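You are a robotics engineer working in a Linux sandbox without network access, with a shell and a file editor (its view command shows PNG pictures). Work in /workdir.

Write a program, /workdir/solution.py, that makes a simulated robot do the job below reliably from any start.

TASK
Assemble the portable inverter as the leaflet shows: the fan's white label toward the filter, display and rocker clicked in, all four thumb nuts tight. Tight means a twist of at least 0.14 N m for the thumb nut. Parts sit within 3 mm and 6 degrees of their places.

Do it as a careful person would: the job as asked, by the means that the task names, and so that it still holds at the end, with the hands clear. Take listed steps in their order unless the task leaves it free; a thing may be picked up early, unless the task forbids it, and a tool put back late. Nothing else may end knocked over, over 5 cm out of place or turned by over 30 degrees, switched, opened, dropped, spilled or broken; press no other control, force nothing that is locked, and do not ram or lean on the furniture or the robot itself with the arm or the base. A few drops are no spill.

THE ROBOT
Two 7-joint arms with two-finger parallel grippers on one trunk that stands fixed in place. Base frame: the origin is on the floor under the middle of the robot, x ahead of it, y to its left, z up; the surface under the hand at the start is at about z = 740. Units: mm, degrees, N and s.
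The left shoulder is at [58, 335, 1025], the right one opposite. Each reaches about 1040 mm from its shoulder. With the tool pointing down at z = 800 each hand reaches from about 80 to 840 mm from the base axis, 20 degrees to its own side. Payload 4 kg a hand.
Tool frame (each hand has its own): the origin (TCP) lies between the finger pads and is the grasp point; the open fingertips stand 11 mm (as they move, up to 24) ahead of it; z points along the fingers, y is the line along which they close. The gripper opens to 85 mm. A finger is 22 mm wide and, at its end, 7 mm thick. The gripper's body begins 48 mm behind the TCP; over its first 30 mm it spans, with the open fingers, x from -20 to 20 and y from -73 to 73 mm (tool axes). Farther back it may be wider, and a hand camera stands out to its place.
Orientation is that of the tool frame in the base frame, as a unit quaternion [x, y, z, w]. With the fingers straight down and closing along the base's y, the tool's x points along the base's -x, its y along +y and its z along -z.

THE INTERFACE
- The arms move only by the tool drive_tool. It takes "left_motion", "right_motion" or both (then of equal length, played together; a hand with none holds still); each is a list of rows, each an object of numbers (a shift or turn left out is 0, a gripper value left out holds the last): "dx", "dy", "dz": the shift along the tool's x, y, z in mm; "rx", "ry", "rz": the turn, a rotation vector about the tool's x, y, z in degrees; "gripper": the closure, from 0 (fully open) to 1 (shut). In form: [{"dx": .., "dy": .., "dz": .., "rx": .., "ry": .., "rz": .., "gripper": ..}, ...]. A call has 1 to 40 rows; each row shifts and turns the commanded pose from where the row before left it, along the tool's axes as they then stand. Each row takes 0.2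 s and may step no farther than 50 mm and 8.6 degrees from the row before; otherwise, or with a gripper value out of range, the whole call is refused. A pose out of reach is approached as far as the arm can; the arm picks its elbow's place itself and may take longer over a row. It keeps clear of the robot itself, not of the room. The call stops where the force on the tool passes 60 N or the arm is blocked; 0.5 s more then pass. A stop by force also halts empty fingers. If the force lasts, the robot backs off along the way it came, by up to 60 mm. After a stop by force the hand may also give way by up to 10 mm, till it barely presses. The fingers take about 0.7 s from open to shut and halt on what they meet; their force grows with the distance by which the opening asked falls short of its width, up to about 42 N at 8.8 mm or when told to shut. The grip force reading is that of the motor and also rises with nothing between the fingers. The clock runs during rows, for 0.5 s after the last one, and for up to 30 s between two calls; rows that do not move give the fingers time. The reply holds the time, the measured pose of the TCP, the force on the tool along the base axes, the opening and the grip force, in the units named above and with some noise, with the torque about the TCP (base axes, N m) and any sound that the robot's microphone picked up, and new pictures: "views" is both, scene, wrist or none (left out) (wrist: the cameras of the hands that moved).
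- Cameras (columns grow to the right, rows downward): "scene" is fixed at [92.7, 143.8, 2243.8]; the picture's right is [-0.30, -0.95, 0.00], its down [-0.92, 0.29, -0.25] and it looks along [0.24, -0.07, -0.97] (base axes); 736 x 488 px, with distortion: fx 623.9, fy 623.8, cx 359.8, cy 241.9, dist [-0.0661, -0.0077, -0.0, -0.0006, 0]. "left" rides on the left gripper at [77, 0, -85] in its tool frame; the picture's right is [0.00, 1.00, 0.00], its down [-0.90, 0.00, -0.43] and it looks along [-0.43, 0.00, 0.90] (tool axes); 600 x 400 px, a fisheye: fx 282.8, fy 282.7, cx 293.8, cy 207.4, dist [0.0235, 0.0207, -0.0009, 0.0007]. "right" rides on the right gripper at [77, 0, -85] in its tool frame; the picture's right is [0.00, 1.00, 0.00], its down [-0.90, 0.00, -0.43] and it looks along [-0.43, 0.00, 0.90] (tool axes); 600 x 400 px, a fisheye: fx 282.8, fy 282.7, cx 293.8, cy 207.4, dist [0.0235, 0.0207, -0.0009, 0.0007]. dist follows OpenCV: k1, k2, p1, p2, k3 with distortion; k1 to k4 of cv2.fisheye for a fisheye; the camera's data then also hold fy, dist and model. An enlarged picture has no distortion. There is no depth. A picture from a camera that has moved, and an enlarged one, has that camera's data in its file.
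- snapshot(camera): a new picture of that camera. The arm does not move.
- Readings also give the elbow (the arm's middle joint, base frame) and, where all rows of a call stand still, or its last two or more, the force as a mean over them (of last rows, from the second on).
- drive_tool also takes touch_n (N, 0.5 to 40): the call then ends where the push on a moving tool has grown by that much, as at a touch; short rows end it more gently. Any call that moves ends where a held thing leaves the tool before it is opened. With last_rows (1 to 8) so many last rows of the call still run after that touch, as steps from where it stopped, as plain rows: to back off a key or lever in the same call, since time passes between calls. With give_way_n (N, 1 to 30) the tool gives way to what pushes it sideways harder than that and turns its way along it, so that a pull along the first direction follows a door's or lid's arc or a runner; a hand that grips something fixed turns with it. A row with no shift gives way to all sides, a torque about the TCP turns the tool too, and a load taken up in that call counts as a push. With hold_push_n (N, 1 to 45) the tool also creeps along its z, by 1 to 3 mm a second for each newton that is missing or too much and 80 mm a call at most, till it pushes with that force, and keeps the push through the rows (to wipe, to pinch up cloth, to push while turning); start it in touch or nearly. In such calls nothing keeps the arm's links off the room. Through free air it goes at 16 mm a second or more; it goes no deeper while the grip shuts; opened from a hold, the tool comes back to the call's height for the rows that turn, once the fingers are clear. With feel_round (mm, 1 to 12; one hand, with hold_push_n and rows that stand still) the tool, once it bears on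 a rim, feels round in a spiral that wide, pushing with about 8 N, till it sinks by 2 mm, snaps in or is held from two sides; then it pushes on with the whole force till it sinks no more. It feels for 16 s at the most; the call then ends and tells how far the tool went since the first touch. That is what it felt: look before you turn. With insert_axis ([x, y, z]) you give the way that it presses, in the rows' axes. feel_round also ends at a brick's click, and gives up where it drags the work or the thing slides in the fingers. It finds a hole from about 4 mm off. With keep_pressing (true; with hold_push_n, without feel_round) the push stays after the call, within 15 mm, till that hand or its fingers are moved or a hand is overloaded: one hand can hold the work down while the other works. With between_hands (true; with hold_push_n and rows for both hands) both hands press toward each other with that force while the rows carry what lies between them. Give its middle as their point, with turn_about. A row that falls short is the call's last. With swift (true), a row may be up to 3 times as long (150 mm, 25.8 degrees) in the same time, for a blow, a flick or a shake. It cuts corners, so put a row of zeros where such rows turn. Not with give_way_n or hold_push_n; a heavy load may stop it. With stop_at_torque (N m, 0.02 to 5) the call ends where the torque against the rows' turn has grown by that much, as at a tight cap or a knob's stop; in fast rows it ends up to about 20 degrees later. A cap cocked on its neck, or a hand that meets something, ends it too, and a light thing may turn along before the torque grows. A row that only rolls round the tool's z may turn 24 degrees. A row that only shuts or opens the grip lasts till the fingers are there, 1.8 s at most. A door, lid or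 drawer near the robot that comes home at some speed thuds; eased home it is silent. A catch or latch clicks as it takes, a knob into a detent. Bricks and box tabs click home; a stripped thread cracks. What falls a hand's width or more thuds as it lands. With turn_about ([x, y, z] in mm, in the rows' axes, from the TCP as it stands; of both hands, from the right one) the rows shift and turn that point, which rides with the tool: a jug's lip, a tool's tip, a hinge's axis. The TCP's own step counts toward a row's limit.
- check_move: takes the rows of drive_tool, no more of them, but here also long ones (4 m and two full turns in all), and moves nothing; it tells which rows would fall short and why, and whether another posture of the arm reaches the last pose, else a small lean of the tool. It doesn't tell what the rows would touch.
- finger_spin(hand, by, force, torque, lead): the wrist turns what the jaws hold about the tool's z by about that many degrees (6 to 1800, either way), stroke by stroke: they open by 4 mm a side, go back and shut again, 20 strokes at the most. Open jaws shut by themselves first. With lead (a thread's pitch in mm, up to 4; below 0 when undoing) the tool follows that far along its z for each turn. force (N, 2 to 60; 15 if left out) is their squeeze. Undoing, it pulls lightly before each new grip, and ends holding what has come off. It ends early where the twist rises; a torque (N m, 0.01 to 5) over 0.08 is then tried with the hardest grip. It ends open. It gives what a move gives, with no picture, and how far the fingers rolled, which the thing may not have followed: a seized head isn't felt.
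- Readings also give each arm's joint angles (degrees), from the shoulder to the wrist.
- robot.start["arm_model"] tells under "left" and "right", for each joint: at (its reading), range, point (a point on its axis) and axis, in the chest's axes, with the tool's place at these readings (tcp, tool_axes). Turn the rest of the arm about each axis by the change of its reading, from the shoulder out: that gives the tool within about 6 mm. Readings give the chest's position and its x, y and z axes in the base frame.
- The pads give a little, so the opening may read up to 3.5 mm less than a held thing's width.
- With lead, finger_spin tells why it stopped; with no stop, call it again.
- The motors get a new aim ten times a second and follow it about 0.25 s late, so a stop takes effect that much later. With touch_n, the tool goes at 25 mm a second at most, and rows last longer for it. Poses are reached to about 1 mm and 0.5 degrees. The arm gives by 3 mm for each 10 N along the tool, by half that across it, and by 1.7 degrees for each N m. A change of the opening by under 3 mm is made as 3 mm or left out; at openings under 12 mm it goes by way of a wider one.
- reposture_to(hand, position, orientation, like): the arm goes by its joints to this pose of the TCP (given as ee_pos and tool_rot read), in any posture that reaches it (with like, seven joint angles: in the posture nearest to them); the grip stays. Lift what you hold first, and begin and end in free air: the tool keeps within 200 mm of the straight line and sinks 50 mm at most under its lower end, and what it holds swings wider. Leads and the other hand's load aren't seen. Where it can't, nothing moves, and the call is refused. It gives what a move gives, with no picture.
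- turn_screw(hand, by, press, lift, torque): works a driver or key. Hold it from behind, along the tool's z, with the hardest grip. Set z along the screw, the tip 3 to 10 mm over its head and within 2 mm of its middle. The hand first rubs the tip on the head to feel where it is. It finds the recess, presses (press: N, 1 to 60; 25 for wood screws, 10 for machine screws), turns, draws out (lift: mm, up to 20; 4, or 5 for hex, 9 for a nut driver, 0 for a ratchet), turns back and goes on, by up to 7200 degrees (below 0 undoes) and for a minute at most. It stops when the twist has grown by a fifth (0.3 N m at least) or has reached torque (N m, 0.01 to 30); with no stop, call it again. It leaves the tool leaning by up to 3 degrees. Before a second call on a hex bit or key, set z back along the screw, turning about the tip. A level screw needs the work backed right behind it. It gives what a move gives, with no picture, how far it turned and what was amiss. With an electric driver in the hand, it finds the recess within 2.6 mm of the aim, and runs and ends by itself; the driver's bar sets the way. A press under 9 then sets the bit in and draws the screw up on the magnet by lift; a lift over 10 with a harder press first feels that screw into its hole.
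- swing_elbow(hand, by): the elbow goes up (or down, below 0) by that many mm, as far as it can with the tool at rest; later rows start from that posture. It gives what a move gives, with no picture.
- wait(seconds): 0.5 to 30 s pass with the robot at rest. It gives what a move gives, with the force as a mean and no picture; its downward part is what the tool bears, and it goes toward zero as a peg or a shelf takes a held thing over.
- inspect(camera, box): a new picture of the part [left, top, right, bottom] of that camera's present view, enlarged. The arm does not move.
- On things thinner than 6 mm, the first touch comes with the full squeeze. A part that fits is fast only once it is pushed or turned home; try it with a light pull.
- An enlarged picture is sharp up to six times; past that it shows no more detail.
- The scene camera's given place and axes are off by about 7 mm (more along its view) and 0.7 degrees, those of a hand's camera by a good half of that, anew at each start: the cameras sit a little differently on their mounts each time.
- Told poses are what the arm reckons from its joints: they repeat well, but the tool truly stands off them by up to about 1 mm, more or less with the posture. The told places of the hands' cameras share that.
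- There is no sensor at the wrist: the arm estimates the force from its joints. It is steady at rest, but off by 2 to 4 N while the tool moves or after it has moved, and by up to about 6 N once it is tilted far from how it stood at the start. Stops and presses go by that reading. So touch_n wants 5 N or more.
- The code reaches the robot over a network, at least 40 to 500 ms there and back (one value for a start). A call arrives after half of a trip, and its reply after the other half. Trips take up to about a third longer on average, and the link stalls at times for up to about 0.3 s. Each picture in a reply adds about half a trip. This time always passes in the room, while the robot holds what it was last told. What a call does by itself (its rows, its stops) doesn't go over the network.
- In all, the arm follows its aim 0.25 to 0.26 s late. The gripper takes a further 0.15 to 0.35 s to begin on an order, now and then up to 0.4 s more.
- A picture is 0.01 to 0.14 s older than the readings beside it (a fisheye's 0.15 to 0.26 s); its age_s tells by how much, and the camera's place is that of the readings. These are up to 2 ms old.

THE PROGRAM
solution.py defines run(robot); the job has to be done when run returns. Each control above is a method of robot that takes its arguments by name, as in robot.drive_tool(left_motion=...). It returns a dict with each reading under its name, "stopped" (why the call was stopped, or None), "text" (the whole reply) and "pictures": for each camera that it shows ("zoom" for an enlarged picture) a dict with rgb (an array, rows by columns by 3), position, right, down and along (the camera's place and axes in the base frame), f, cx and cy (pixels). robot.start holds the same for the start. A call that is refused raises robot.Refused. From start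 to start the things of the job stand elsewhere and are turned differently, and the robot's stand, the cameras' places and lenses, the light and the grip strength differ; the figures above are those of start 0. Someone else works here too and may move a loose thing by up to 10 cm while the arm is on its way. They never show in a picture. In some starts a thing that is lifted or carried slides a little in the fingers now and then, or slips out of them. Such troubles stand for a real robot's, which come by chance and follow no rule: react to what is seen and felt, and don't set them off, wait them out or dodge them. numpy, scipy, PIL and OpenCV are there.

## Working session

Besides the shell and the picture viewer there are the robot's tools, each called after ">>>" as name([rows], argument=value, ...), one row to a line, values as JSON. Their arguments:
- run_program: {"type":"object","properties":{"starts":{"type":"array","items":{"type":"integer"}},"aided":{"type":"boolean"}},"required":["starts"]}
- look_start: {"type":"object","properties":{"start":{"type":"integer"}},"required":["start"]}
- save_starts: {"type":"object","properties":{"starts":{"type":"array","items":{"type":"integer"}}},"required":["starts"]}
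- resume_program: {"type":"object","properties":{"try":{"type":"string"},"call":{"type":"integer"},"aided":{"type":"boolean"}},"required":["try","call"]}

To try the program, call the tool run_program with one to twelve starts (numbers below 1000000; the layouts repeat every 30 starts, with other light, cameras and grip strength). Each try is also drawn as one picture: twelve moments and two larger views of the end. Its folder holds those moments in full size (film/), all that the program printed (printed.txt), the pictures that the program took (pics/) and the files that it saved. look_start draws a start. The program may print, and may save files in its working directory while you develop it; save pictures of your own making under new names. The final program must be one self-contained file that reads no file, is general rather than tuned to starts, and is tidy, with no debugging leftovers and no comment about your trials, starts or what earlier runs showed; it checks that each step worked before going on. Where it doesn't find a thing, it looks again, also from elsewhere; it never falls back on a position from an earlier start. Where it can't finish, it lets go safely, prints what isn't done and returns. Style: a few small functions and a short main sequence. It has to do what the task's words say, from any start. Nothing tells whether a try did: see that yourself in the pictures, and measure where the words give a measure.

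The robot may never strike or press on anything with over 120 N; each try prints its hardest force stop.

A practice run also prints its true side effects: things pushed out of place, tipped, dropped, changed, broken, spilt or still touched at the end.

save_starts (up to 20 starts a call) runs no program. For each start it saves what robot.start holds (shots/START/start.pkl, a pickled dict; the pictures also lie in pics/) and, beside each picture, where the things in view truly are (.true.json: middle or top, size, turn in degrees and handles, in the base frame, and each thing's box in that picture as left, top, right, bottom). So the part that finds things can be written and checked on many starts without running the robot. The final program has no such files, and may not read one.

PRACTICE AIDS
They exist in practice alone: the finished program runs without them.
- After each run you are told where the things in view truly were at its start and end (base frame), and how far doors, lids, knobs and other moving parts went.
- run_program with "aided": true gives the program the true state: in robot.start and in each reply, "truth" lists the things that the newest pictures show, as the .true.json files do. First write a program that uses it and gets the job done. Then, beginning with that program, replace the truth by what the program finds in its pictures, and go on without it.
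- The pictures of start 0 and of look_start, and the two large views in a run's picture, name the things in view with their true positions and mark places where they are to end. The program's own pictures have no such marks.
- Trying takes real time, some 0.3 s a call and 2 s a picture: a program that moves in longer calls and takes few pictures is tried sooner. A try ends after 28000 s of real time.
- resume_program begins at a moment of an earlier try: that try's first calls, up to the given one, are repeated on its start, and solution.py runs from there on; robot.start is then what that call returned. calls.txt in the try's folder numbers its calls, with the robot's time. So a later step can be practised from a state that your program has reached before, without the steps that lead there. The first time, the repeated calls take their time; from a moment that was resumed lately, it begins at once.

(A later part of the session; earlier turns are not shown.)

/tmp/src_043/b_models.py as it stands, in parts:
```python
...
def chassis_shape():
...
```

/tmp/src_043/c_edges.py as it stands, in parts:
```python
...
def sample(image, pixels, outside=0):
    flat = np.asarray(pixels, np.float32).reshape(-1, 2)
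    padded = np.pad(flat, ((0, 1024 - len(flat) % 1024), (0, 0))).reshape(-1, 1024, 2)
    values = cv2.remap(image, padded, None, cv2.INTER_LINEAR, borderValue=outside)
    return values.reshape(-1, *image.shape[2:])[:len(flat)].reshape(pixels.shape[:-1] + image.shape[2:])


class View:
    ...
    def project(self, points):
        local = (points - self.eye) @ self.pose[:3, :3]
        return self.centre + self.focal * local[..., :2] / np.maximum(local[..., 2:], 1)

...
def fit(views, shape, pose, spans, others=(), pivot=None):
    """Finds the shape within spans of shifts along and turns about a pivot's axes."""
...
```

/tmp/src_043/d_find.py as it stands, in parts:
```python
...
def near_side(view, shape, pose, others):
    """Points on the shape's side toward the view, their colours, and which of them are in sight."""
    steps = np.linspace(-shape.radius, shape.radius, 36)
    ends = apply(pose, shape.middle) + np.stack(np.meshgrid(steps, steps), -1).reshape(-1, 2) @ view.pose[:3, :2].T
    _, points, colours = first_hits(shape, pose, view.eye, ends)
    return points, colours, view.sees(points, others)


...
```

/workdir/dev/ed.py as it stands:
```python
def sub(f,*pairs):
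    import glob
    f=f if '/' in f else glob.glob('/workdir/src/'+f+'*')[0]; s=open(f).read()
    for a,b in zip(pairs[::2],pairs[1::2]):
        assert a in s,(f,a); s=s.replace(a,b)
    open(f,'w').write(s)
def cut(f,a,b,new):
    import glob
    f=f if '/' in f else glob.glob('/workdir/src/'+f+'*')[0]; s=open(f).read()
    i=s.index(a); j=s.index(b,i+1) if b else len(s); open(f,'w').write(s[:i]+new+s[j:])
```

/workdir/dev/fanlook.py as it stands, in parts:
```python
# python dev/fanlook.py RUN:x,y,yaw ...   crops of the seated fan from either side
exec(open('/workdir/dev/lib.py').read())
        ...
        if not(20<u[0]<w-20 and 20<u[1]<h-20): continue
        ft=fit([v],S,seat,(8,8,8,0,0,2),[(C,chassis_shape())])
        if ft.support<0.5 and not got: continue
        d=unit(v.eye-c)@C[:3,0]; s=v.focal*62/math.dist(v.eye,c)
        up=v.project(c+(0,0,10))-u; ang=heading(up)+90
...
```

View /tmp/a.png

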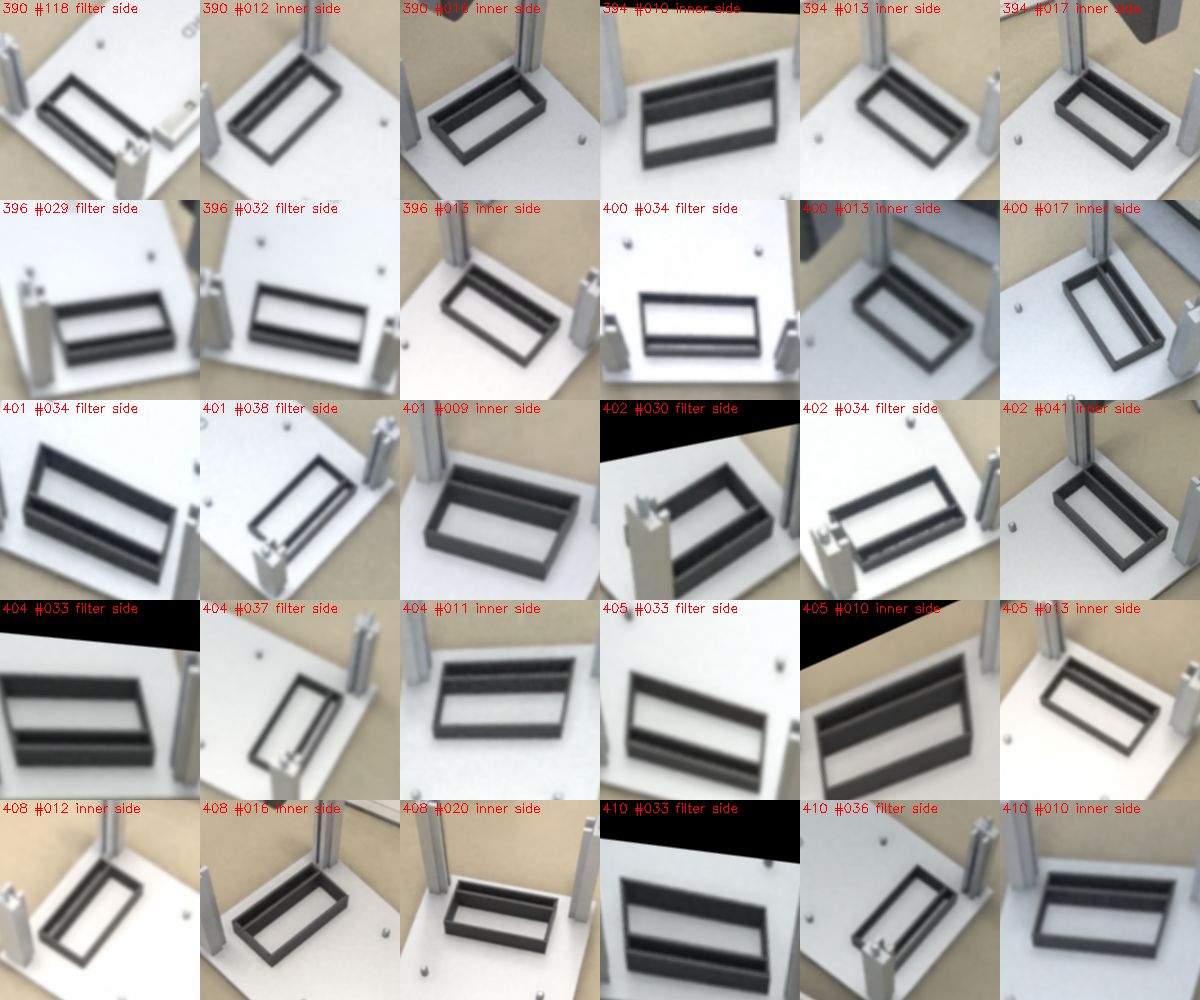

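```bash
cd /workdir && python - <<'E'
import sys; sys.path.insert(0,'dev')
from ed import *
sub('dev/fanlook.py','''        ft=fit([v],S,seat,(8,8,8,0,0,2),[(C,chassis_shape())])
        if ft.support<0.5 and not got: continue
''','''        P,_,seen=near_side(v,S,seat,[(C,chassis_shape())]); dark=(sample(v.image,v.project(P[seen])).max(1)<110).mean() if seen.mean()>0.4 else 0
        if dark<0.75 and not got: continue
        ft=fit([v],S,seat,(8,8,8,0,0,2),[(C,chassis_shape())])
        if ft.support<0.5 and not got: continue
''')
E
export OMP_NUM_THREADS=1 OPENBLAS_NUM_THREADS=1; p=043_start; python dev/fanlook.py ${p}390:554,138,87 ${p}394:582,87,-70 ${p}396:514,46,-95 ${p}400:573,-15,-100 ${p}401:594,95,-108 ${p}402:630,20,-83 ${p}404:565,143,-87 ${p}405:491,76,-88 ${p}408:583,89,74 ${p}410:569,146,-95
```

```text
(no output)
```

View /tmp/a.png

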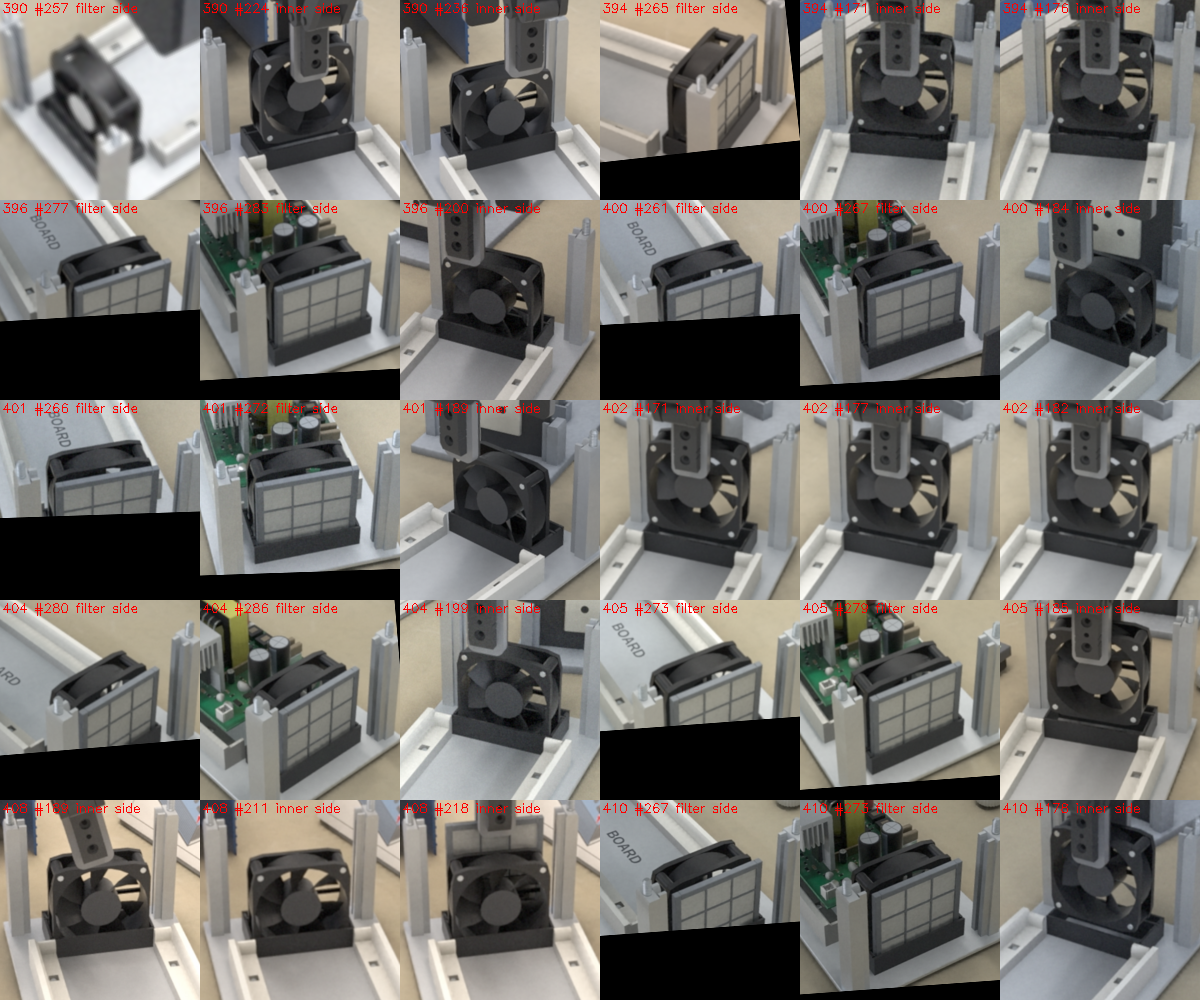

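>>> run_program(starts=[391,393,397,403,406,407,409,411,416,419])

```text
start 391: the program ran to its end; ended at 1879 s after 766 calls; force stops 0; side effects: none; picture: runs/044_start391/film.png
truly, at the start (base frame, mm): inverter chassis middle [645.0, -20.0, 786.0], turned 83.0 degrees; board rail middle [539.0, -79.0, 749.0], turned -86.0 degrees; board rail middle [472.0, -13.0, 749.0], turned -88.0 degrees; tested circuit board middle [468.0, 280.0, 764.0], turned -1.0 degrees; case fan middle [520.0, -237.0, 770.0], turned -75.0 degrees; air filter middle [637.0, -277.0, 777.0], turned -94.0 degrees; louvred end plate middle [722.0, -271.0, 755.0], turned -4.0 degrees; outlet end plate middle [640.0, -225.0, 785.0], turned -94.0 degrees; inverter cover middle [657.0, 312.0, 795.0], turned 117.0 degrees; thumb nut middle [586.0, -509.0, 746.0], turned -3.0 degrees; thumb nut middle [721.0, -441.0, 746.0], turned -48.0 degrees; thumb nut middle [512.0, -477.0, 746.0], turned -74.0 degrees; thumb nut middle [517.0, -404.0, 746.0], turned 130.0 degrees; display module middle [527.0, -546.0, 749.0], turned -8.0 degrees; power rocker middle [501.0, -322.0, 751.0], turned -120.0 degrees; plate stand middle [637.0, -277.0, 758.0], turned -94.0 degrees
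truly, at the end (base frame, mm): inverter chassis middle [645.0, -20.0, 786.0], turned 83.0 degrees; board rail middle [605.0, -23.0, 755.0], turned 83.0 degrees; board rail middle [683.0, -33.0, 755.0], turned -97.0 degrees; tested circuit board middle [644.0, -28.0, 778.0], turned -7.0 degrees; case fan middle [657.0, 75.0, 776.0], turned -160.0 degrees; air filter middle [659.0, 91.0, 776.0], turned -97.0 degrees; louvred end plate middle [661.0, 106.0, 784.0], turned 83.0 degrees; outlet end plate middle [631.0, -135.0, 784.0], turned 83.0 degrees; inverter cover middle [645.0, -20.0, 801.0], turned 83.0 degrees; thumb nut middle [581.0, -132.0, 830.0], turned 6.0 degrees; thumb nut middle [679.0, -145.0, 830.0], turned -68.0 degrees; thumb nut middle [709.0, 92.0, 830.0], turned -26.0 degrees; thumb nut middle [610.0, 104.0, 830.0], turned 104.0 degrees; display module middle [635.0, -99.0, 823.0], turned -97.0 degrees; power rocker middle [655.0, 60.0, 824.0], turned -97.0 degrees; plate stand middle [637.0, -277.0, 758.0], turned -94.0 degrees
Trouble: the nut is not where it should be
The inverter is assembled.

start 393: the program ran to its end; ended at 2048 s after 830 calls; force stops 0; side effects: none; picture: runs/044_start393/film.png
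truly, at the start (base frame, mm): inverter chassis middle [529.0, -59.0, 786.0], turned -69.0 degrees; board rail middle [376.0, -56.0, 749.0], turned -81.0 degrees; board rail middle [291.0, -14.0, 749.0], turned 97.0 degrees; tested circuit board middle [359.0, 150.0, 764.0], turned 92.0 degrees; case fan middle [364.0, -260.0, 770.0], turned -94.0 degrees; air filter middle [489.0, -314.0, 777.0], turned -79.0 degrees; louvred end plate middle [536.0, -405.0, 755.0], turned -79.0 degrees; outlet end plate middle [479.0, -264.0, 785.0], turned -79.0 degrees; inverter cover middle [546.0, 313.0, 795.0], turned -99.0 degrees; thumb nut middle [477.0, -503.0, 746.0], turned -18.0 degrees; thumb nut middle [709.0, -304.0, 746.0], turned 176.0 degrees; thumb nut middle [277.0, -151.0, 746.0], turned -24.0 degrees; thumb nut middle [371.0, -388.0, 746.0], turned 134.0 degrees; display module middle [333.0, -199.0, 749.0], turned 10.0 degrees; power rocker middle [354.0, -519.0, 751.0], turned -155.0 degrees; plate stand middle [489.0, -314.0, 758.0], turned -79.0 degrees
truly, at the end (base frame, mm): inverter chassis middle [529.0, -59.0, 786.0], turned -69.0 degrees; board rail middle [563.0, -37.0, 755.0], turned -69.0 degrees; board rail middle [489.0, -65.0, 755.0], turned 111.0 degrees; tested circuit board middle [526.0, -52.0, 778.0], turned -159.0 degrees; case fan middle [563.0, -148.0, 776.0], turned 49.0 degrees; air filter middle [569.0, -163.0, 776.0], turned -69.0 degrees; louvred end plate middle [574.0, -179.0, 784.0], turned -69.0 degrees; outlet end plate middle [488.0, 50.0, 784.0], turned -69.0 degrees; inverter cover middle [529.0, -58.0, 801.0], turned -69.0 degrees; thumb nut middle [533.0, 70.0, 830.0], turned -41.0 degrees; thumb nut middle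 [618.0, -152.0, 830.0], turned 150.0 degrees; thumb nut middle [441.0, 35.0, 830.0], turned -43.0 degrees; thumb nut middle [525.0, -187.0, 830.0], turned 138.0 degrees; display module middle [501.0, 17.0, 823.0], turned 111.0 degrees; power rocker middle [558.0, -133.0, 824.0], turned -69.0 degrees; plate stand middle [489.0, -315.0, 758.0], turned -79.0 degrees
Trouble: the rail slipped from the fingers
Trouble: the filter slipped from the fingers
Trouble: the rocker did not get to the table
The inverter is assembled.

start 397: the program ran to its end; ended at 3340 s after 1270 calls; force stops 0; side effects: none; picture: runs/044_start397/film.png
truly, at the start (base frame, mm): inverter chassis middle [570.0, 121.0, 786.0], turned -105.0 degrees; board rail middle [430.0, 143.0, 749.0], turned 88.0 degrees; board rail middle [358.0, 58.0, 749.0], turned 74.0 degrees; tested circuit board middle [388.0, 383.0, 764.0], turned 159.0 degrees; case fan middle [405.0, -102.0, 770.0], turned -91.0 degrees; air filter middle [561.0, -140.0, 777.0], turned -102.0 degrees; louvred end plate middle [568.0, -246.0, 755.0], turned -102.0 degrees; outlet end plate middle [571.0, -90.0, 785.0], turned -102.0 degrees; inverter cover middle [562.0, 439.0, 795.0], turned 89.0 degrees; thumb nut middle [663.0, -214.0, 746.0], turned -23.0 degrees; thumb nut middle [462.0, -336.0, 746.0], turned -121.0 degrees; thumb nut middle [426.0, 12.0, 746.0], turned 64.0 degrees; thumb nut middle [350.0, -159.0, 746.0], turned 147.0 degrees; display module middle [434.0, -212.0, 749.0], turned -88.0 degrees; power rocker middle [484.0, -434.0, 751.0], turned -8.0 degrees; plate stand middle [561.0, -140.0, 758.0], turned -102.0 degrees
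truly, at the end (base frame, mm): inverter chassis middle [570.0, 121.0, 786.0], turned -105.0 degrees; board rail middle [610.0, 119.0, 755.0], turned -105.0 degrees; board rail middle [535.0, 139.0, 755.0], turned 75.0 degrees; tested circuit board middle [572.0, 128.0, 778.0], turned 165.0 degrees; case fan middle [545.0, 28.0, 776.0], turned 16.0 degrees; air filter middle [541.0, 13.0, 776.0], turned -105.0 degrees; louvred end plate middle [536.0, -2.0, 784.0], turned -105.0 degrees; outlet end plate middle [601.0, 233.0, 784.0], turned -105.0 degrees; inverter cover middle [571.0, 122.0, 801.0], turned -105.0 degrees; thumb nut middle [587.0, -6.0, 830.0], turned -55.0 degrees; thumb nut middle [649.0, 223.0, 830.0], turned -155.0 degrees; thumb nut middle [554.0, 249.0, 830.0], turned -18.0 degrees; thumb nut middle [491.0, 20.0, 830.0], turned 152.0 degrees; display module middle [592.0, 199.0, 823.0], turned -105.0 degrees; power rocker middle [550.0, 45.0, 824.0], turned 75.0 degrees; plate stand middle [561.0, -140.0, 758.0], turned -102.0 degrees
Trouble: the nut slipped from the fingers
Trouble: the nut slipped from the fingers
Trouble: the nut slipped from the fingers
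Trouble: the nut slipped from the fingers
The inverter is assembled.

start 403: the program did not end by itself; ended at 2030 s after 604 calls; force stops 0; side effects: none; picture: runs/044_start403/film.png
truly, at the start (base frame, mm): inverter chassis middle [632.0, 148.0, 786.0], turned -93.0 degrees; board rail middle [502.0, 121.0, 749.0], turned -91.0 degrees; board rail middle [453.0, 109.0, 749.0], turned 96.0 degrees; tested circuit board middle [509.0, 439.0, 764.0], turned -177.0 degrees; case fan middle [535.0, -93.0, 770.0], turned -58.0 degrees; air filter middle [687.0, -155.0, 777.0], turned -66.0 degrees; louvred end plate middle [729.0, -248.0, 755.0], turned -66.0 degrees; outlet end plate middle [666.0, -108.0, 785.0], turned -66.0 degrees; inverter cover middle [723.0, 470.0, 795.0], turned 34.0 degrees; thumb nut middle [653.0, -20.0, 746.0], turned -16.0 degrees; thumb nut middle [497.0, -24.0, 746.0], turned -80.0 degrees; thumb nut middle [737.0, 103.0, 746.0], turned -176.0 degrees; thumb nut middle [452.0, -267.0, 746.0], turned 24.0 degrees; display module middle [463.0, -147.0, 749.0], turned 95.0 degrees; power rocker middle [583.0, -309.0, 751.0], turned 64.0 degrees; plate stand middle [687.0, -155.0, 758.0], turned -66.0 degrees
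truly, at the end (base frame, mm): inverter chassis middle [632.0, 148.0, 786.0], turned -93.0 degrees; board rail middle [671.0, 154.0, 755.0], turned -93.0 degrees; board rail middle [593.0, 158.0, 755.0], turned 87.0 degrees; tested circuit board middle [509.0, 439.0, 764.0], turned -177.0 degrees; case fan middle [535.0, -93.0, 770.0], turned -58.0 degrees; air filter middle [687.0, -155.0, 777.0], turned -66.0 degrees; louvred end plate middle [729.0, -248.0, 755.0], turned -66.0 degrees; outlet end plate middle [666.0, -108.0, 785.0], turned -66.0 degrees; inverter cover middle [723.0, 470.0, 795.0], turned 34.0 degrees; thumb nut middle [653.0, -20.0, 746.0], turned -16.0 degrees; thumb nut middle [497.0, -24.0, 746.0], turned -80.0 degrees; thumb nut middle [737.0, 103.0, 746.0], turned -176.0 degrees; thumb nut middle [452.0, -267.0, 746.0], turned 24.0 degrees; display module middle [463.0, -147.0, 749.0], turned 95.0 degrees; power rocker middle [583.0, -309.0, 751.0], turned 64.0 degrees; plate stand middle [687.0, -155.0, 758.0], turned -66.0 degrees
Trouble: the rail slipped from the fingers
Trouble: the rail is not in sight
Trouble: the rail is not in sight

start 406: the program ran to its end; ended at 1994 s after 734 calls; force stops 0; side effects: none; picture: runs/044_start406/film.png
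truly, at the start (base frame, mm): inverter chassis middle [526.0, 98.0, 786.0], turned 92.0 degrees; board rail middle [419.0, 140.0, 749.0], turned -95.0 degrees; board rail middle [651.0, 199.0, 749.0], turned 78.0 degrees; tested circuit board middle [442.0, 445.0, 764.0], turned 2.0 degrees; case fan middle [468.0, -162.0, 770.0], turned -100.0 degrees; air filter middle [593.0, -197.0, 777.0], turned -85.0 degrees; louvred end plate middle [335.0, -41.0, 750.0], turned 28.0 degrees; outlet end plate middle [589.0, -146.0, 785.0], turned -85.0 degrees; inverter cover middle [646.0, 494.0, 795.0], turned -176.0 degrees; thumb nut middle [403.0, -225.0, 746.0], turned -171.0 degrees; thumb nut middle [478.0, -89.0, 746.0], turned 156.0 degrees; thumb nut middle [562.0, -327.0, 746.0], turned 160.0 degrees; thumb nut middle [360.0, -198.0, 746.0], turned -92.0 degrees; display module middle [341.0, 54.0, 749.0], turned -88.0 degrees; power rocker middle [357.0, 163.0, 751.0], turned 9.0 degrees; plate stand middle [593.0, -197.0, 758.0], turned -85.0 degrees
truly, at the end (base frame, mm): inverter chassis middle [526.0, 97.0, 786.0], turned 92.0 degrees; board rail middle [488.0, 88.0, 755.0], turned 92.0 degrees; board rail middle [566.0, 91.0, 755.0], turned -88.0 degrees; tested circuit board middle [527.0, 90.0, 778.0], turned 2.0 degrees; case fan middle [523.0, 193.0, 776.0], turned -151.0 degrees; air filter middle [522.0, 209.0, 776.0], turned -88.0 degrees; louvred end plate middle [522.0, 225.0, 784.0], turned 92.0 degrees; outlet end plate middle [530.0, -18.0, 784.0], turned 92.0 degrees; inverter cover middle [527.0, 98.0, 801.0], turned 92.0 degrees; thumb nut middle [580.0, -20.0, 830.0], turned 166.0 degrees; thumb nut middle [473.0, 214.0, 830.0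], turned 130.0 degrees; thumb nut middle [481.0, -23.0, 830.0], turned 141.0 degrees; thumb nut middle [572.0, 218.0, 830.0], turned -63.0 degrees; display module middle [530.0, 18.0, 823.0], turned 92.0 degrees; power rocker middle [524.0, 178.0, 824.0], turned 92.0 degrees; plate stand middle [593.0, -197.0, 758.0], turned -85.0 degrees
Trouble: the nut is not where it should be
The inverter is assembled.

start 407: the program ran to its end; ended at 2405 s after 892 calls; force stops 0; side effects: none; picture: runs/044_start407/film.png
truly, at the start (base frame, mm): inverter chassis middle [502.0, 98.0, 786.0], turned 86.0 degrees; board rail middle [339.0, 142.0, 749.0], turned -57.0 degrees; board rail middle [324.0, -39.0, 749.0], turned 105.0 degrees; tested circuit board middle [384.0, 440.0, 764.0], turned 10.0 degrees; case fan middle [426.0, -72.0, 770.0], turned -83.0 degrees; air filter middle [553.0, -164.0, 777.0], turned -82.0 degrees; louvred end plate middle [412.0, -183.0, 744.0], turned -159.0 degrees; outlet end plate middle [547.0, -113.0, 785.0], turned -82.0 degrees; inverter cover middle [529.0, 456.0, 795.0], turned -99.0 degrees; thumb nut middle [371.0, -154.0, 746.0], turned 78.0 degrees; thumb nut middle [372.0, -232.0, 746.0], turned -81.0 degrees; thumb nut middle [401.0, -314.0, 746.0], turned 162.0 degrees; thumb nut middle [598.0, -282.0, 746.0], turned 153.0 degrees; display module middle [326.0, -390.0, 749.0], turned -14.0 degrees; power rocker middle [618.0, 36.0, 751.0], turned 2.0 degrees; plate stand middle [553.0, -164.0, 758.0], turned -82.0 degrees
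truly, at the end (base frame, mm): inverter chassis middle [502.0, 98.0, 786.0], turned 86.0 degrees; board rail middle [463.0, 93.0, 755.0], turned 86.0 degrees; board rail middle [541.0, 87.0, 755.0], turned -94.0 degrees; tested circuit board middle [502.0, 90.0, 778.0], turned -4.0 degrees; case fan middle [509.0, 194.0, 776.0], turned -157.0 degrees; air filter middle [510.0, 210.0, 776.0], turned -94.0 degrees; louvred end plate middle [511.0, 226.0, 784.0], turned 86.0 degrees; outlet end plate middle [494.0, -17.0, 784.0], turned 86.0 degrees; inverter cover middle [502.0, 99.0, 801.0], turned 86.0 degrees; thumb nut middle [444.0, -17.0, 830.0], turned 47.0 degrees; thumb nut middle [461.0, 220.0, 830.0], turned -80.0 degrees; thumb nut middle [560.0, 213.0, 830.0], turned 134.0 degrees; thumb nut middle [543.0, -24.0, 830.0], turned 131.0 degrees; display module middle [497.0, 19.0, 823.0], turned -94.0 degrees; power rocker middle [507.0, 179.0, 824.0], turned 86.0 degrees; plate stand middle [553.0, -164.0, 758.0], turned -82.0 degrees
Trouble: the nut is not in sight
The inverter is assembled.

start 409: the program ran to its end; ended at 1826 s after 709 calls; force stops 0; side effects: none; picture: runs/044_start409/film.png
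truly, at the start (base frame, mm): inverter chassis middle [628.0, -53.0, 786.0], turned -97.0 degrees; board rail middle [515.0, -34.0, 749.0], turned -93.0 degrees; board rail middle [434.0, -3.0, 749.0], turned 84.0 degrees; tested circuit board middle [532.0, 290.0, 764.0], turned -63.0 degrees; case fan middle [448.0, -240.0, 770.0], turned -83.0 degrees; air filter middle [683.0, -308.0, 777.0], turned -90.0 degrees; louvred end plate middle [575.0, -539.0, 750.0], turned 25.0 degrees; outlet end plate middle [683.0, -257.0, 785.0], turned -90.0 degrees; inverter cover middle [708.0, 286.0, 795.0], turned -94.0 degrees; thumb nut middle [843.0, -383.0, 746.0], turned 148.0 degrees; thumb nut middle [738.0, -154.0, 746.0], turned -44.0 degrees; thumb nut middle [772.0, -199.0, 746.0], turned -159.0 degrees; thumb nut middle [504.0, -441.0, 746.0], turned -13.0 degrees; display module middle [463.0, -300.0, 749.0], turned 145.0 degrees; power rocker middle [474.0, -176.0, 751.0], turned -168.0 degrees; plate stand middle [683.0, -308.0, 758.0], turned -90.0 degrees
truly, at the end (base frame, mm): inverter chassis middle [629.0, -53.0, 786.0], turned -98.0 degrees; board rail middle [668.0, -50.0, 755.0], turned -97.0 degrees; board rail middle [591.0, -40.0, 755.0], turned 83.0 degrees; tested circuit board middle [630.0, -45.0, 778.0], turned 172.0 degrees; case fan middle [616.0, -148.0, 776.0], turned 21.0 degrees; air filter middle [614.0, -164.0, 776.0], turned -98.0 degrees; louvred end plate middle [612.0, -180.0, 784.0], turned -98.0 degrees; outlet end plate middle [644.0, 62.0, 784.0], turned -98.0 degrees; inverter cover middle [628.0, -53.0, 801.0], turned -97.0 degrees; thumb nut middle [693.0, 59.0, 830.0], turned 122.0 degrees; thumb nut middle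 [662.0, -177.0, 830.0], turned -74.0 degrees; thumb nut middle [595.0, 72.0, 830.0], turned -177.0 degrees; thumb nut middle [564.0, -164.0, 830.0], turned -16.0 degrees; display module middle [638.0, 27.0, 823.0], turned 83.0 degrees; power rocker middle [617.0, -132.0, 824.0], turned 82.0 degrees; plate stand middle [683.0, -308.0, 758.0], turned -90.0 degrees
Trouble: the board is not where it should be
The inverter is assembled.

start 411: the program ran to its end; ended at 2330 s after 1005 calls; force stops 0; side effects: none; picture: runs/044_start411/film.png
truly, at the start (base frame, mm): inverter chassis middle [658.0, 13.0, 786.0], turned -119.0 degrees; board rail middle [423.0, 20.0, 749.0], turned -100.0 degrees; board rail middle [492.0, 62.0, 749.0], turned 101.0 degrees; tested circuit board middle [518.0, 333.0, 764.0], turned -168.0 degrees; case fan middle [486.0, -118.0, 770.0], turned -79.0 degrees; air filter middle [705.0, -231.0, 777.0], turned -92.0 degrees; louvred end plate middle [772.0, -281.0, 769.0], turned -130.0 degrees; outlet end plate middle [707.0, -179.0, 785.0], turned -92.0 degrees; inverter cover middle [658.0, 313.0, 795.0], turned -93.0 degrees; thumb nut middle [584.0, -442.0, 746.0], turned -179.0 degrees; thumb nut middle [520.0, -266.0, 746.0], turned 89.0 degrees; thumb nut middle [554.0, -385.0, 746.0], turned -129.0 degrees; thumb nut middle [495.0, -351.0, 746.0], turned -83.0 degrees; display module middle [577.0, -221.0, 749.0], turned 110.0 degrees; power rocker middle [498.0, -485.0, 751.0], turned 69.0 degrees; plate stand middle [705.0, -231.0, 758.0], turned -92.0 degrees
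truly, at the end (base frame, mm): inverter chassis middle [642.0, 27.0, 786.0], turned -107.0 degrees; board rail middle [607.0, 47.0, 755.0], turned 73.0 degrees; board rail middle [681.0, 24.0, 755.0], turned -107.0 degrees; tested circuit board middle [645.0, 35.0, 778.0], turned 163.0 degrees; case fan middle [614.0, -64.0, 776.0], turned -34.0 degrees; air filter middle [609.0, -80.0, 776.0], turned -107.0 degrees; louvred end plate middle [604.0, -95.0, 784.0], turned -107.0 degrees; outlet end plate middle [676.0, 138.0, 784.0], turned -107.0 degrees; inverter cover middle [642.0, 27.0, 801.0], turned -107.0 degrees; thumb nut middle [724.0, 127.0, 830.0], turned 152.0 degrees; thumb nut middle [654.0, -101.0, 830.0], turned 59.0 degrees; thumb nut middle [560.0, -72.0, 830.0], turned -122.0 degrees; thumb nut middle [629.0, 156.0, 830.0], turned -123.0 degrees; display module middle [665.0, 103.0, 823.0], turned -107.0 degrees; power rocker middle [618.0, -49.0, 824.0], turned 73.0 degrees; plate stand middle [705.0, -231.0, 758.0], turned -92.0 degrees
Trouble: the rail slipped from the fingers
Trouble: the cover slipped from the fingers
Trouble: something is in the way of the display
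Trouble: the nut slipped from the fingers
The inverter is assembled.

start 416: the program ran to its end; ended at 2129 s after 876 calls; force stops 0; side effects: none; picture: runs/044_start416/film.png
truly, at the start (base frame, mm): inverter chassis middle [653.0, 146.0, 786.0], turned -99.0 degrees; board rail middle [767.0, 65.0, 749.0], turned 84.0 degrees; board rail middle [482.0, 201.0, 749.0], turned -150.0 degrees; tested circuit board middle [513.0, 429.0, 764.0], turned -33.0 degrees; case fan middle [610.0, -47.0, 770.0], turned -90.0 degrees; air filter middle [661.0, -197.0, 777.0], turned -111.0 degrees; louvred end plate middle [618.0, -281.0, 747.0], turned -90.0 degrees; outlet end plate middle [679.0, -149.0, 785.0], turned -111.0 degrees; inverter cover middle [694.0, 439.0, 795.0], turned -83.0 degrees; thumb nut middle [544.0, -79.0, 746.0], turned 61.0 degrees; thumb nut middle [471.0, -28.0, 746.0], turned -156.0 degrees; thumb nut middle [632.0, -375.0, 746.0], turned 97.0 degrees; thumb nut middle [541.0, -244.0, 746.0], turned -38.0 degrees; display module middle [525.0, -405.0, 749.0], turned -125.0 degrees; power rocker middle [531.0, 43.0, 751.0], turned 1.0 degrees; plate stand middle [661.0, -197.0, 758.0], turned -111.0 degrees
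truly, at the end (base frame, mm): inverter chassis middle [654.0, 146.0, 786.0], turned -99.0 degrees; board rail middle [694.0, 148.0, 755.0], turned -99.0 degrees; board rail middle [617.0, 160.0, 755.0], turned 81.0 degrees; tested circuit board middle [655.0, 154.0, 778.0], turned 171.0 degrees; case fan middle [639.0, 51.0, 776.0], turned 18.0 degrees; air filter middle [637.0, 35.0, 776.0], turned -99.0 degrees; louvred end plate middle [635.0, 19.0, 784.0], turned -99.0 degrees; outlet end plate middle [671.0, 261.0, 784.0], turned -99.0 degrees; inverter cover middle [653.0, 146.0, 801.0], turned -99.0 degrees; thumb nut middle [685.0, 21.0, 830.0], turned 67.0 degrees; thumb nut middle [623.0, 271.0, 830.0], turned 180.0 degrees; thumb nut middle [721.0, 256.0, 830.0], turned 34.0 degrees; thumb nut middle [587.0, 36.0, 830.0], turned -34.0 degrees; display module middle [665.0, 226.0, 823.0], turned -99.0 degrees; power rocker middle [641.0, 67.0, 824.0], turned -99.0 degrees; plate stand middle [660.0, -197.0, 758.0], turned -111.0 degrees
Trouble: the louvre is not where it should be
Trouble: the nut is not where it should be
The inverter is assembled.

start 419: the program ran to its end; ended at 2010 s after 826 calls; force stops 0; side effects: none; picture: runs/044_start419/film.png
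truly, at the start (base frame, mm): inverter chassis middle [560.0, 100.0, 786.0], turned -80.0 degrees; board rail middle [407.0, 64.0, 749.0], turned -85.0 degrees; board rail middle [359.0, 60.0, 749.0], turned 92.0 degrees; tested circuit board middle [399.0, 413.0, 764.0], turned -26.0 degrees; case fan middle [385.0, -58.0, 770.0], turned -97.0 degrees; air filter middle [603.0, -216.0, 777.0], turned -84.0 degrees; louvred end plate middle [588.0, -394.0, 750.0], turned -107.0 degrees; outlet end plate middle [598.0, -165.0, 785.0], turned -84.0 degrees; inverter cover middle [677.0, 443.0, 795.0], turned 47.0 degrees; thumb nut middle [441.0, -298.0, 746.0], turned 115.0 degrees; thumb nut middle [376.0, -397.0, 746.0], turned 84.0 degrees; thumb nut middle [579.0, -80.0, 746.0], turned 5.0 degrees; thumb nut middle [521.0, -81.0, 746.0], turned 96.0 degrees; display module middle [379.0, -324.0, 749.0], turned 169.0 degrees; power rocker middle [379.0, -239.0, 751.0], turned 55.0 degrees; plate stand middle [603.0, -216.0, 758.0], turned -84.0 degrees
truly, at the end (base frame, mm): inverter chassis middle [560.0, 100.0, 786.0], turned -80.0 degrees; board rail middle [597.0, 115.0, 755.0], turned -80.0 degrees; board rail middle [520.0, 101.0, 755.0], turned 100.0 degrees; tested circuit board middle [559.0, 108.0, 778.0], turned -170.0 degrees; case fan middle [576.0, 6.0, 776.0], turned 38.0 degrees; air filter middle [579.0, -10.0, 776.0], turned -80.0 degrees; louvred end plate middle [582.0, -26.0, 784.0], turned -80.0 degrees; outlet end plate middle [540.0, 214.0, 784.0], turned -80.0 degrees; inverter cover middle [560.0, 101.0, 801.0], turned -80.0 degrees; thumb nut middle [531.0, -25.0, 830.0], turned 119.0 degrees; thumb nut middle [589.0, 226.0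, 830.0], turned 58.0 degrees; thumb nut middle [629.0, -9.0, 830.0], turned -153.0 degrees; thumb nut middle [491.0, 209.0, 830.0], turned 73.0 degrees; display module middle [546.0, 180.0, 823.0], turned -80.0 degrees; power rocker middle [574.0, 22.0, 824.0], turned 99.0 degrees; plate stand middle [603.0, -217.0, 758.0], turned -84.0 degrees
Trouble: the cover slipped from the fingers
Trouble: the nut slipped from the fingers
The inverter is assembled.
```

```bash
cd /workdir; cat runs/044_start403/printed.txt; ls runs/044_start403; ls runs/044_start403/pics | wc -l; awk '{printf "%s:%s:%s ", $1,$2,substr($4,1,1)}' runs/044_start403/calls.txt | fold -w 220 | sed -n '5,14p;36,50p'; free -m; dmesg 2>/dev/null | tail -5
```

```text
Trouble: the rail slipped from the fingers
Trouble: the rail is not in sight
Trouble: the rail is not in sight
calls.txt
film
film.png
pics
printed.txt
solution.py
422
6:187.7:w 87:188.0:i 88:189.3:d 89:191.4:d 90:193.0:d 91:194.8:d 92:196.6:d 93:198.6:r 94:199.8:w 95:200.1:i 96:201.7:w 97:201.9:i 98:203.4:w 99:203.7:i 100:205.7:d 101:206.9:d 102:215.5:r 103:217.3:d 104:220.2:r 105:225
.2:r 106:226.5:r 107:227.7:w 108:228.0:i 109:230.4:r 110:231.7:w 111:231.9:i 112:234.0:r 113:235.2:w 114:235.4:i 115:238.6:r 116:239.9:r 117:241.2:w 118:241.5:i 119:243.9:r 120:245.2:w 121:245.5:i 122:247.7:r 123:249.0:w
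 124:249.2:i 125:251.9:r 126:267.0:r 127:268.3:w 128:268.5:i 129:269.9:w 130:270.2:i 131:276.3:r 132:277.6:w 133:277.8:i 134:279.2:w 135:279.5:i 136:285.2:r 137:286.6:w 138:286.8:i 139:288.2:w 140:288.5:i 141:311.7:r 142
:322.3:r 143:323.6:w 144:324.0:i 145:325.4:w 146:325.6:i 147:331.7:r 148:333.0:w 149:333.4:i 150:334.7:w 151:335.0:i 152:340.8:r 153:342.0:w 154:342.3:i 155:343.7:w 156:344.0:i 157:366.5:r 158:378.8:r 159:380.0:w 160:380
.3:i 161:381.7:w 162:382.0:i 163:394.8:r 164:396.2:w 165:396.4:i 166:397.8:w 167:398.1:i 168:401.3:r 169:402.6:w 170:402.9:i 171:404.3:w 172:404.5:i 173:445.1:r 174:462.4:r 175:463.7:w 176:463.9:i 177:465.4:w 178:465.7:i
 179:478.7:r 180:480.0:w 181:480.3:i 182:481.7:w 183:481.9:i 184:485.0:r 185:486.3:w 186:486.6:i 187:488.0:w 188:488.4:i 189:529.7:r 190:531.2:r 191:532.5:w 192:532.8:i 193:535.5:r 194:536.7:w 195:537.0:i 196:539.2:r 197
:540.5:w 198:540.7:i 199:543.9:r 200:545.4:r 201:546.7:w 202:547.0:i 203:549.7:r 204:550.9:w 205:551.2:i 206:553.5:r 207:554.7:w 208:555.0:i 209:557.9:r 210:585.9:r 211:587.3:w 212:587.7:i 213:589.0:w 214:589.3:i 215:595
.5:r 216:596.8:w 217:597.1:i 218:598.5:w 219:598.7:i 220:604.5:r 221:605.7:w 222:606.0:i 223:607.4:w 224:607.6:i 225:630.8:r 226:653.6:r 227:655.0:w 228:655.2:i 229:656.6:w 230:656.9:i 231:663.0:r 232:664.4:w 233:664.7:i
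 234:666.0:w 235:666.3:i 236:672.1:r 237:673.3:w 238:673.5:i 239:674.9:w 240:675.2:i 241:697.5:r 242:722.8:r 243:724.1:w 244:724.3:i 245:725.7:w 246:726.0:i 247:738.9:r 248:740.2:w 249:740.4:i 250:741.8:w 251:742.0:i 252
:745.1:r 253:746.4:w 254:746.7:i 255:748.1:w 256:748.3:i 257:790.5:r 258:832.6:r 259:833.9:w 260:834.2:i 261:835.6:w 262:835.9:i 263:837.3:w 264:837.5:i 265:839.0:w 266:839.3:i 267:840.7:w 268:841.0:i 269:842.4:w 270:842
               total        used        free      shared  buff/cache   available
Mem:            3984         369        3570          13         297        3614
Swap:              0           0           0
```

View /workdir/runs/044_start403/film.png

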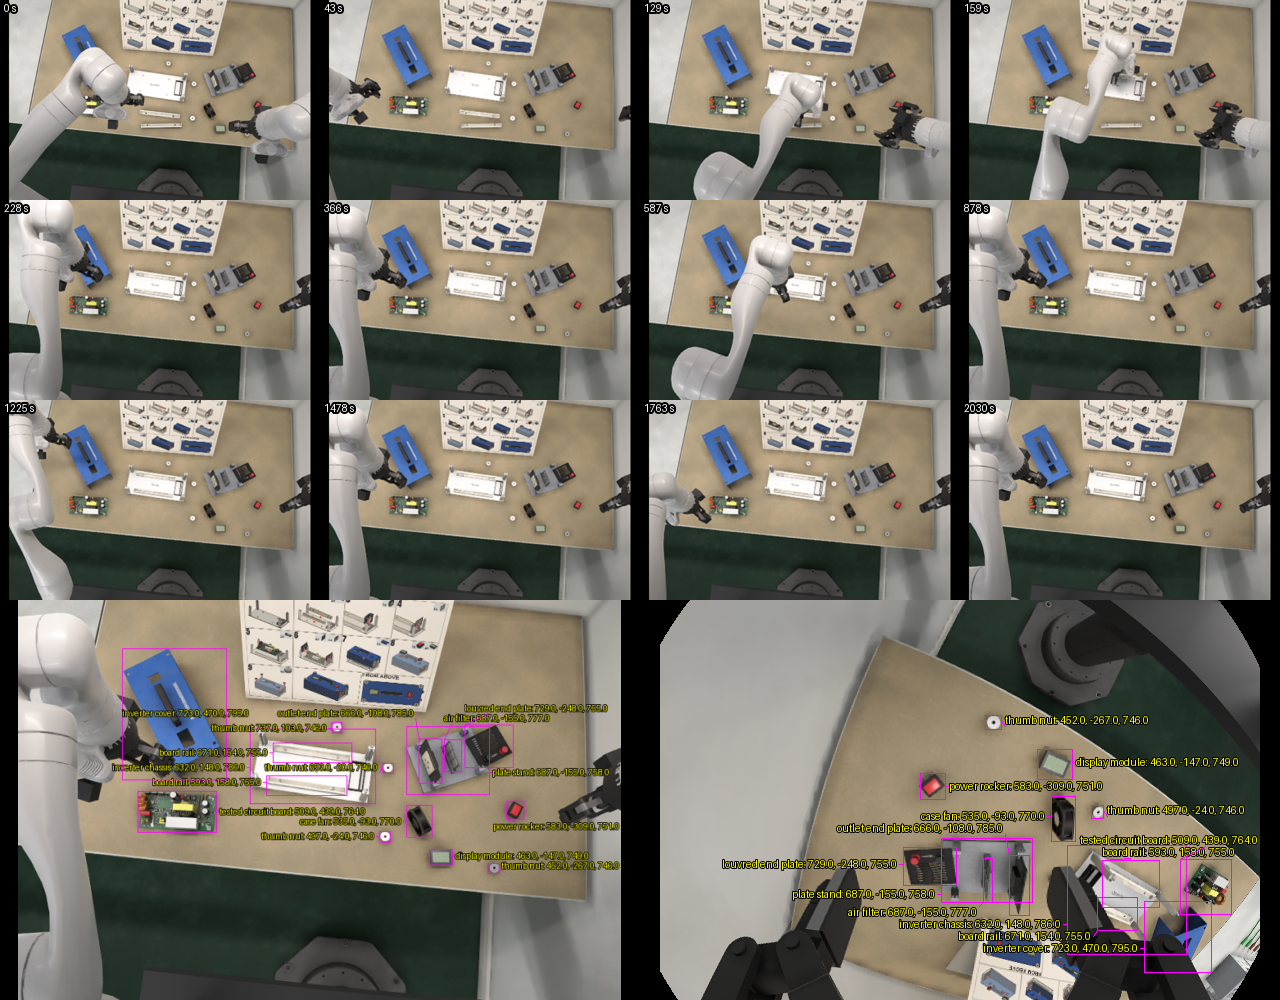

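View /tmp/a.png

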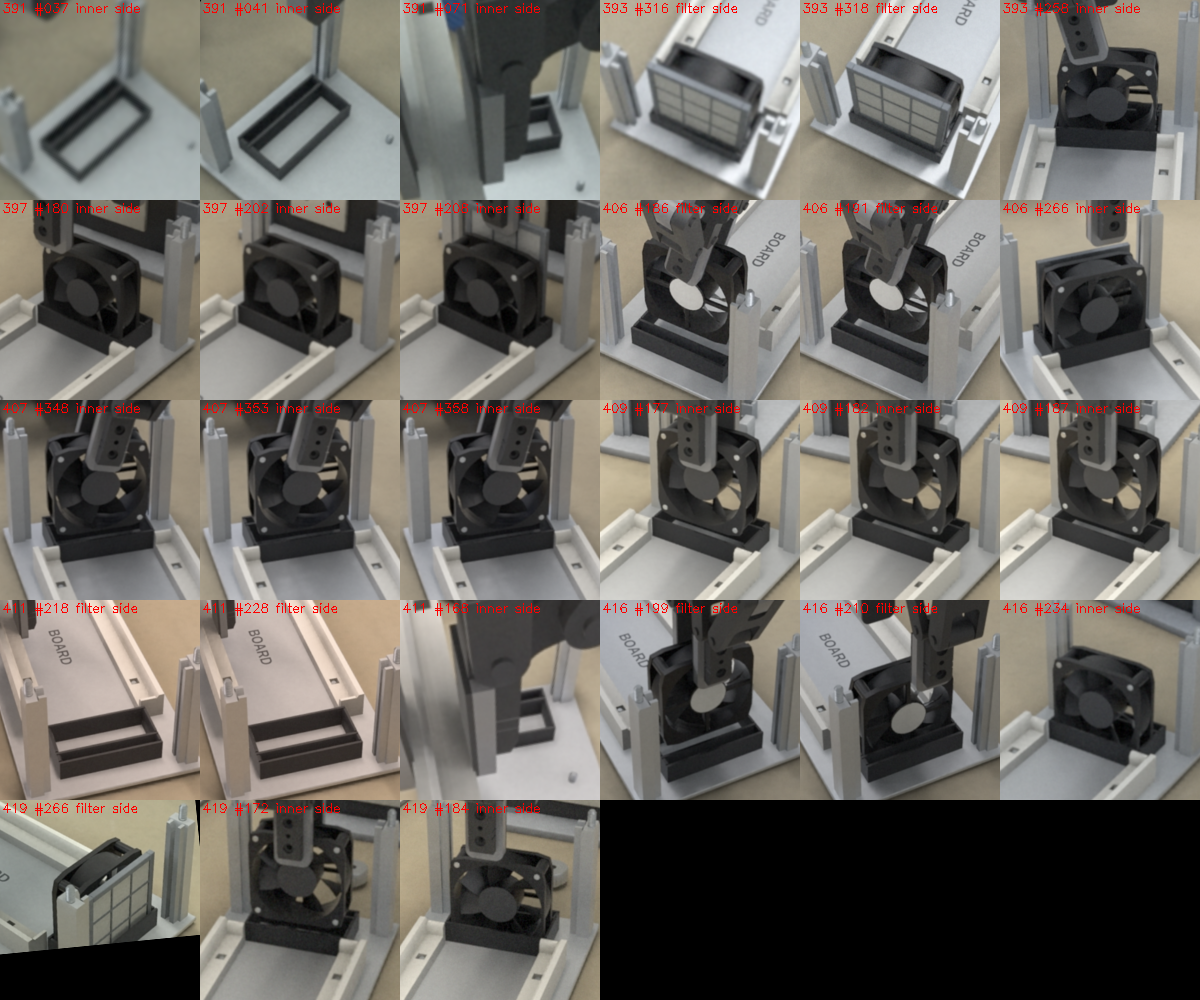

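>>> run_program(starts=[403])

```text
start 403: the program ran to its end; ended at 382 s after 191 calls; force stops 0; side effects: none; picture: runs/045_start403/film.png
truly, at the start (base frame, mm): inverter chassis middle [632.0, 148.0, 786.0], turned -93.0 degrees; board rail middle [502.0, 121.0, 749.0], turned -91.0 degrees; board rail middle [453.0, 109.0, 749.0], turned 96.0 degrees; tested circuit board middle [509.0, 439.0, 764.0], turned -177.0 degrees; case fan middle [535.0, -93.0, 770.0], turned -58.0 degrees; air filter middle [687.0, -155.0, 777.0], turned -66.0 degrees; louvred end plate middle [729.0, -248.0, 755.0], turned -66.0 degrees; outlet end plate middle [666.0, -108.0, 785.0], turned -66.0 degrees; inverter cover middle [723.0, 470.0, 795.0], turned 34.0 degrees; thumb nut middle [653.0, -20.0, 746.0], turned -16.0 degrees; thumb nut middle [497.0, -24.0, 746.0], turned -80.0 degrees; thumb nut middle [737.0, 103.0, 746.0], turned -176.0 degrees; thumb nut middle [452.0, -267.0, 746.0], turned 24.0 degrees; display module middle [463.0, -147.0, 749.0], turned 95.0 degrees; power rocker middle [583.0, -309.0, 751.0], turned 64.0 degrees; plate stand middle [687.0, -155.0, 758.0], turned -66.0 degrees
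truly, at the end (base frame, mm): inverter chassis middle [632.0, 148.0, 786.0], turned -93.0 degrees; board rail middle [671.0, 154.0, 755.0], turned -93.0 degrees; board rail middle [593.0, 158.0, 755.0], turned 87.0 degrees; tested circuit board middle [509.0, 439.0, 764.0], turned -177.0 degrees; case fan middle [535.0, -93.0, 770.0], turned -58.0 degrees; air filter middle [687.0, -155.0, 777.0], turned -66.0 degrees; louvred end plate middle [729.0, -248.0, 755.0], turned -66.0 degrees; outlet end plate middle [666.0, -108.0, 785.0], turned -66.0 degrees; inverter cover middle [723.0, 470.0, 795.0], turned 34.0 degrees; thumb nut middle [653.0, -20.0, 746.0], turned -16.0 degrees; thumb nut middle [497.0, -24.0, 746.0], turned -80.0 degrees; thumb nut middle [737.0, 103.0, 746.0], turned -176.0 degrees; thumb nut middle [452.0, -267.0, 746.0], turned 24.0 degrees; display module middle [463.0, -147.0, 749.0], turned 95.0 degrees; power rocker middle [583.0, -309.0, 751.0], turned 64.0 degrees; plate stand middle [687.0, -155.0, 758.0], turned -66.0 degrees
```

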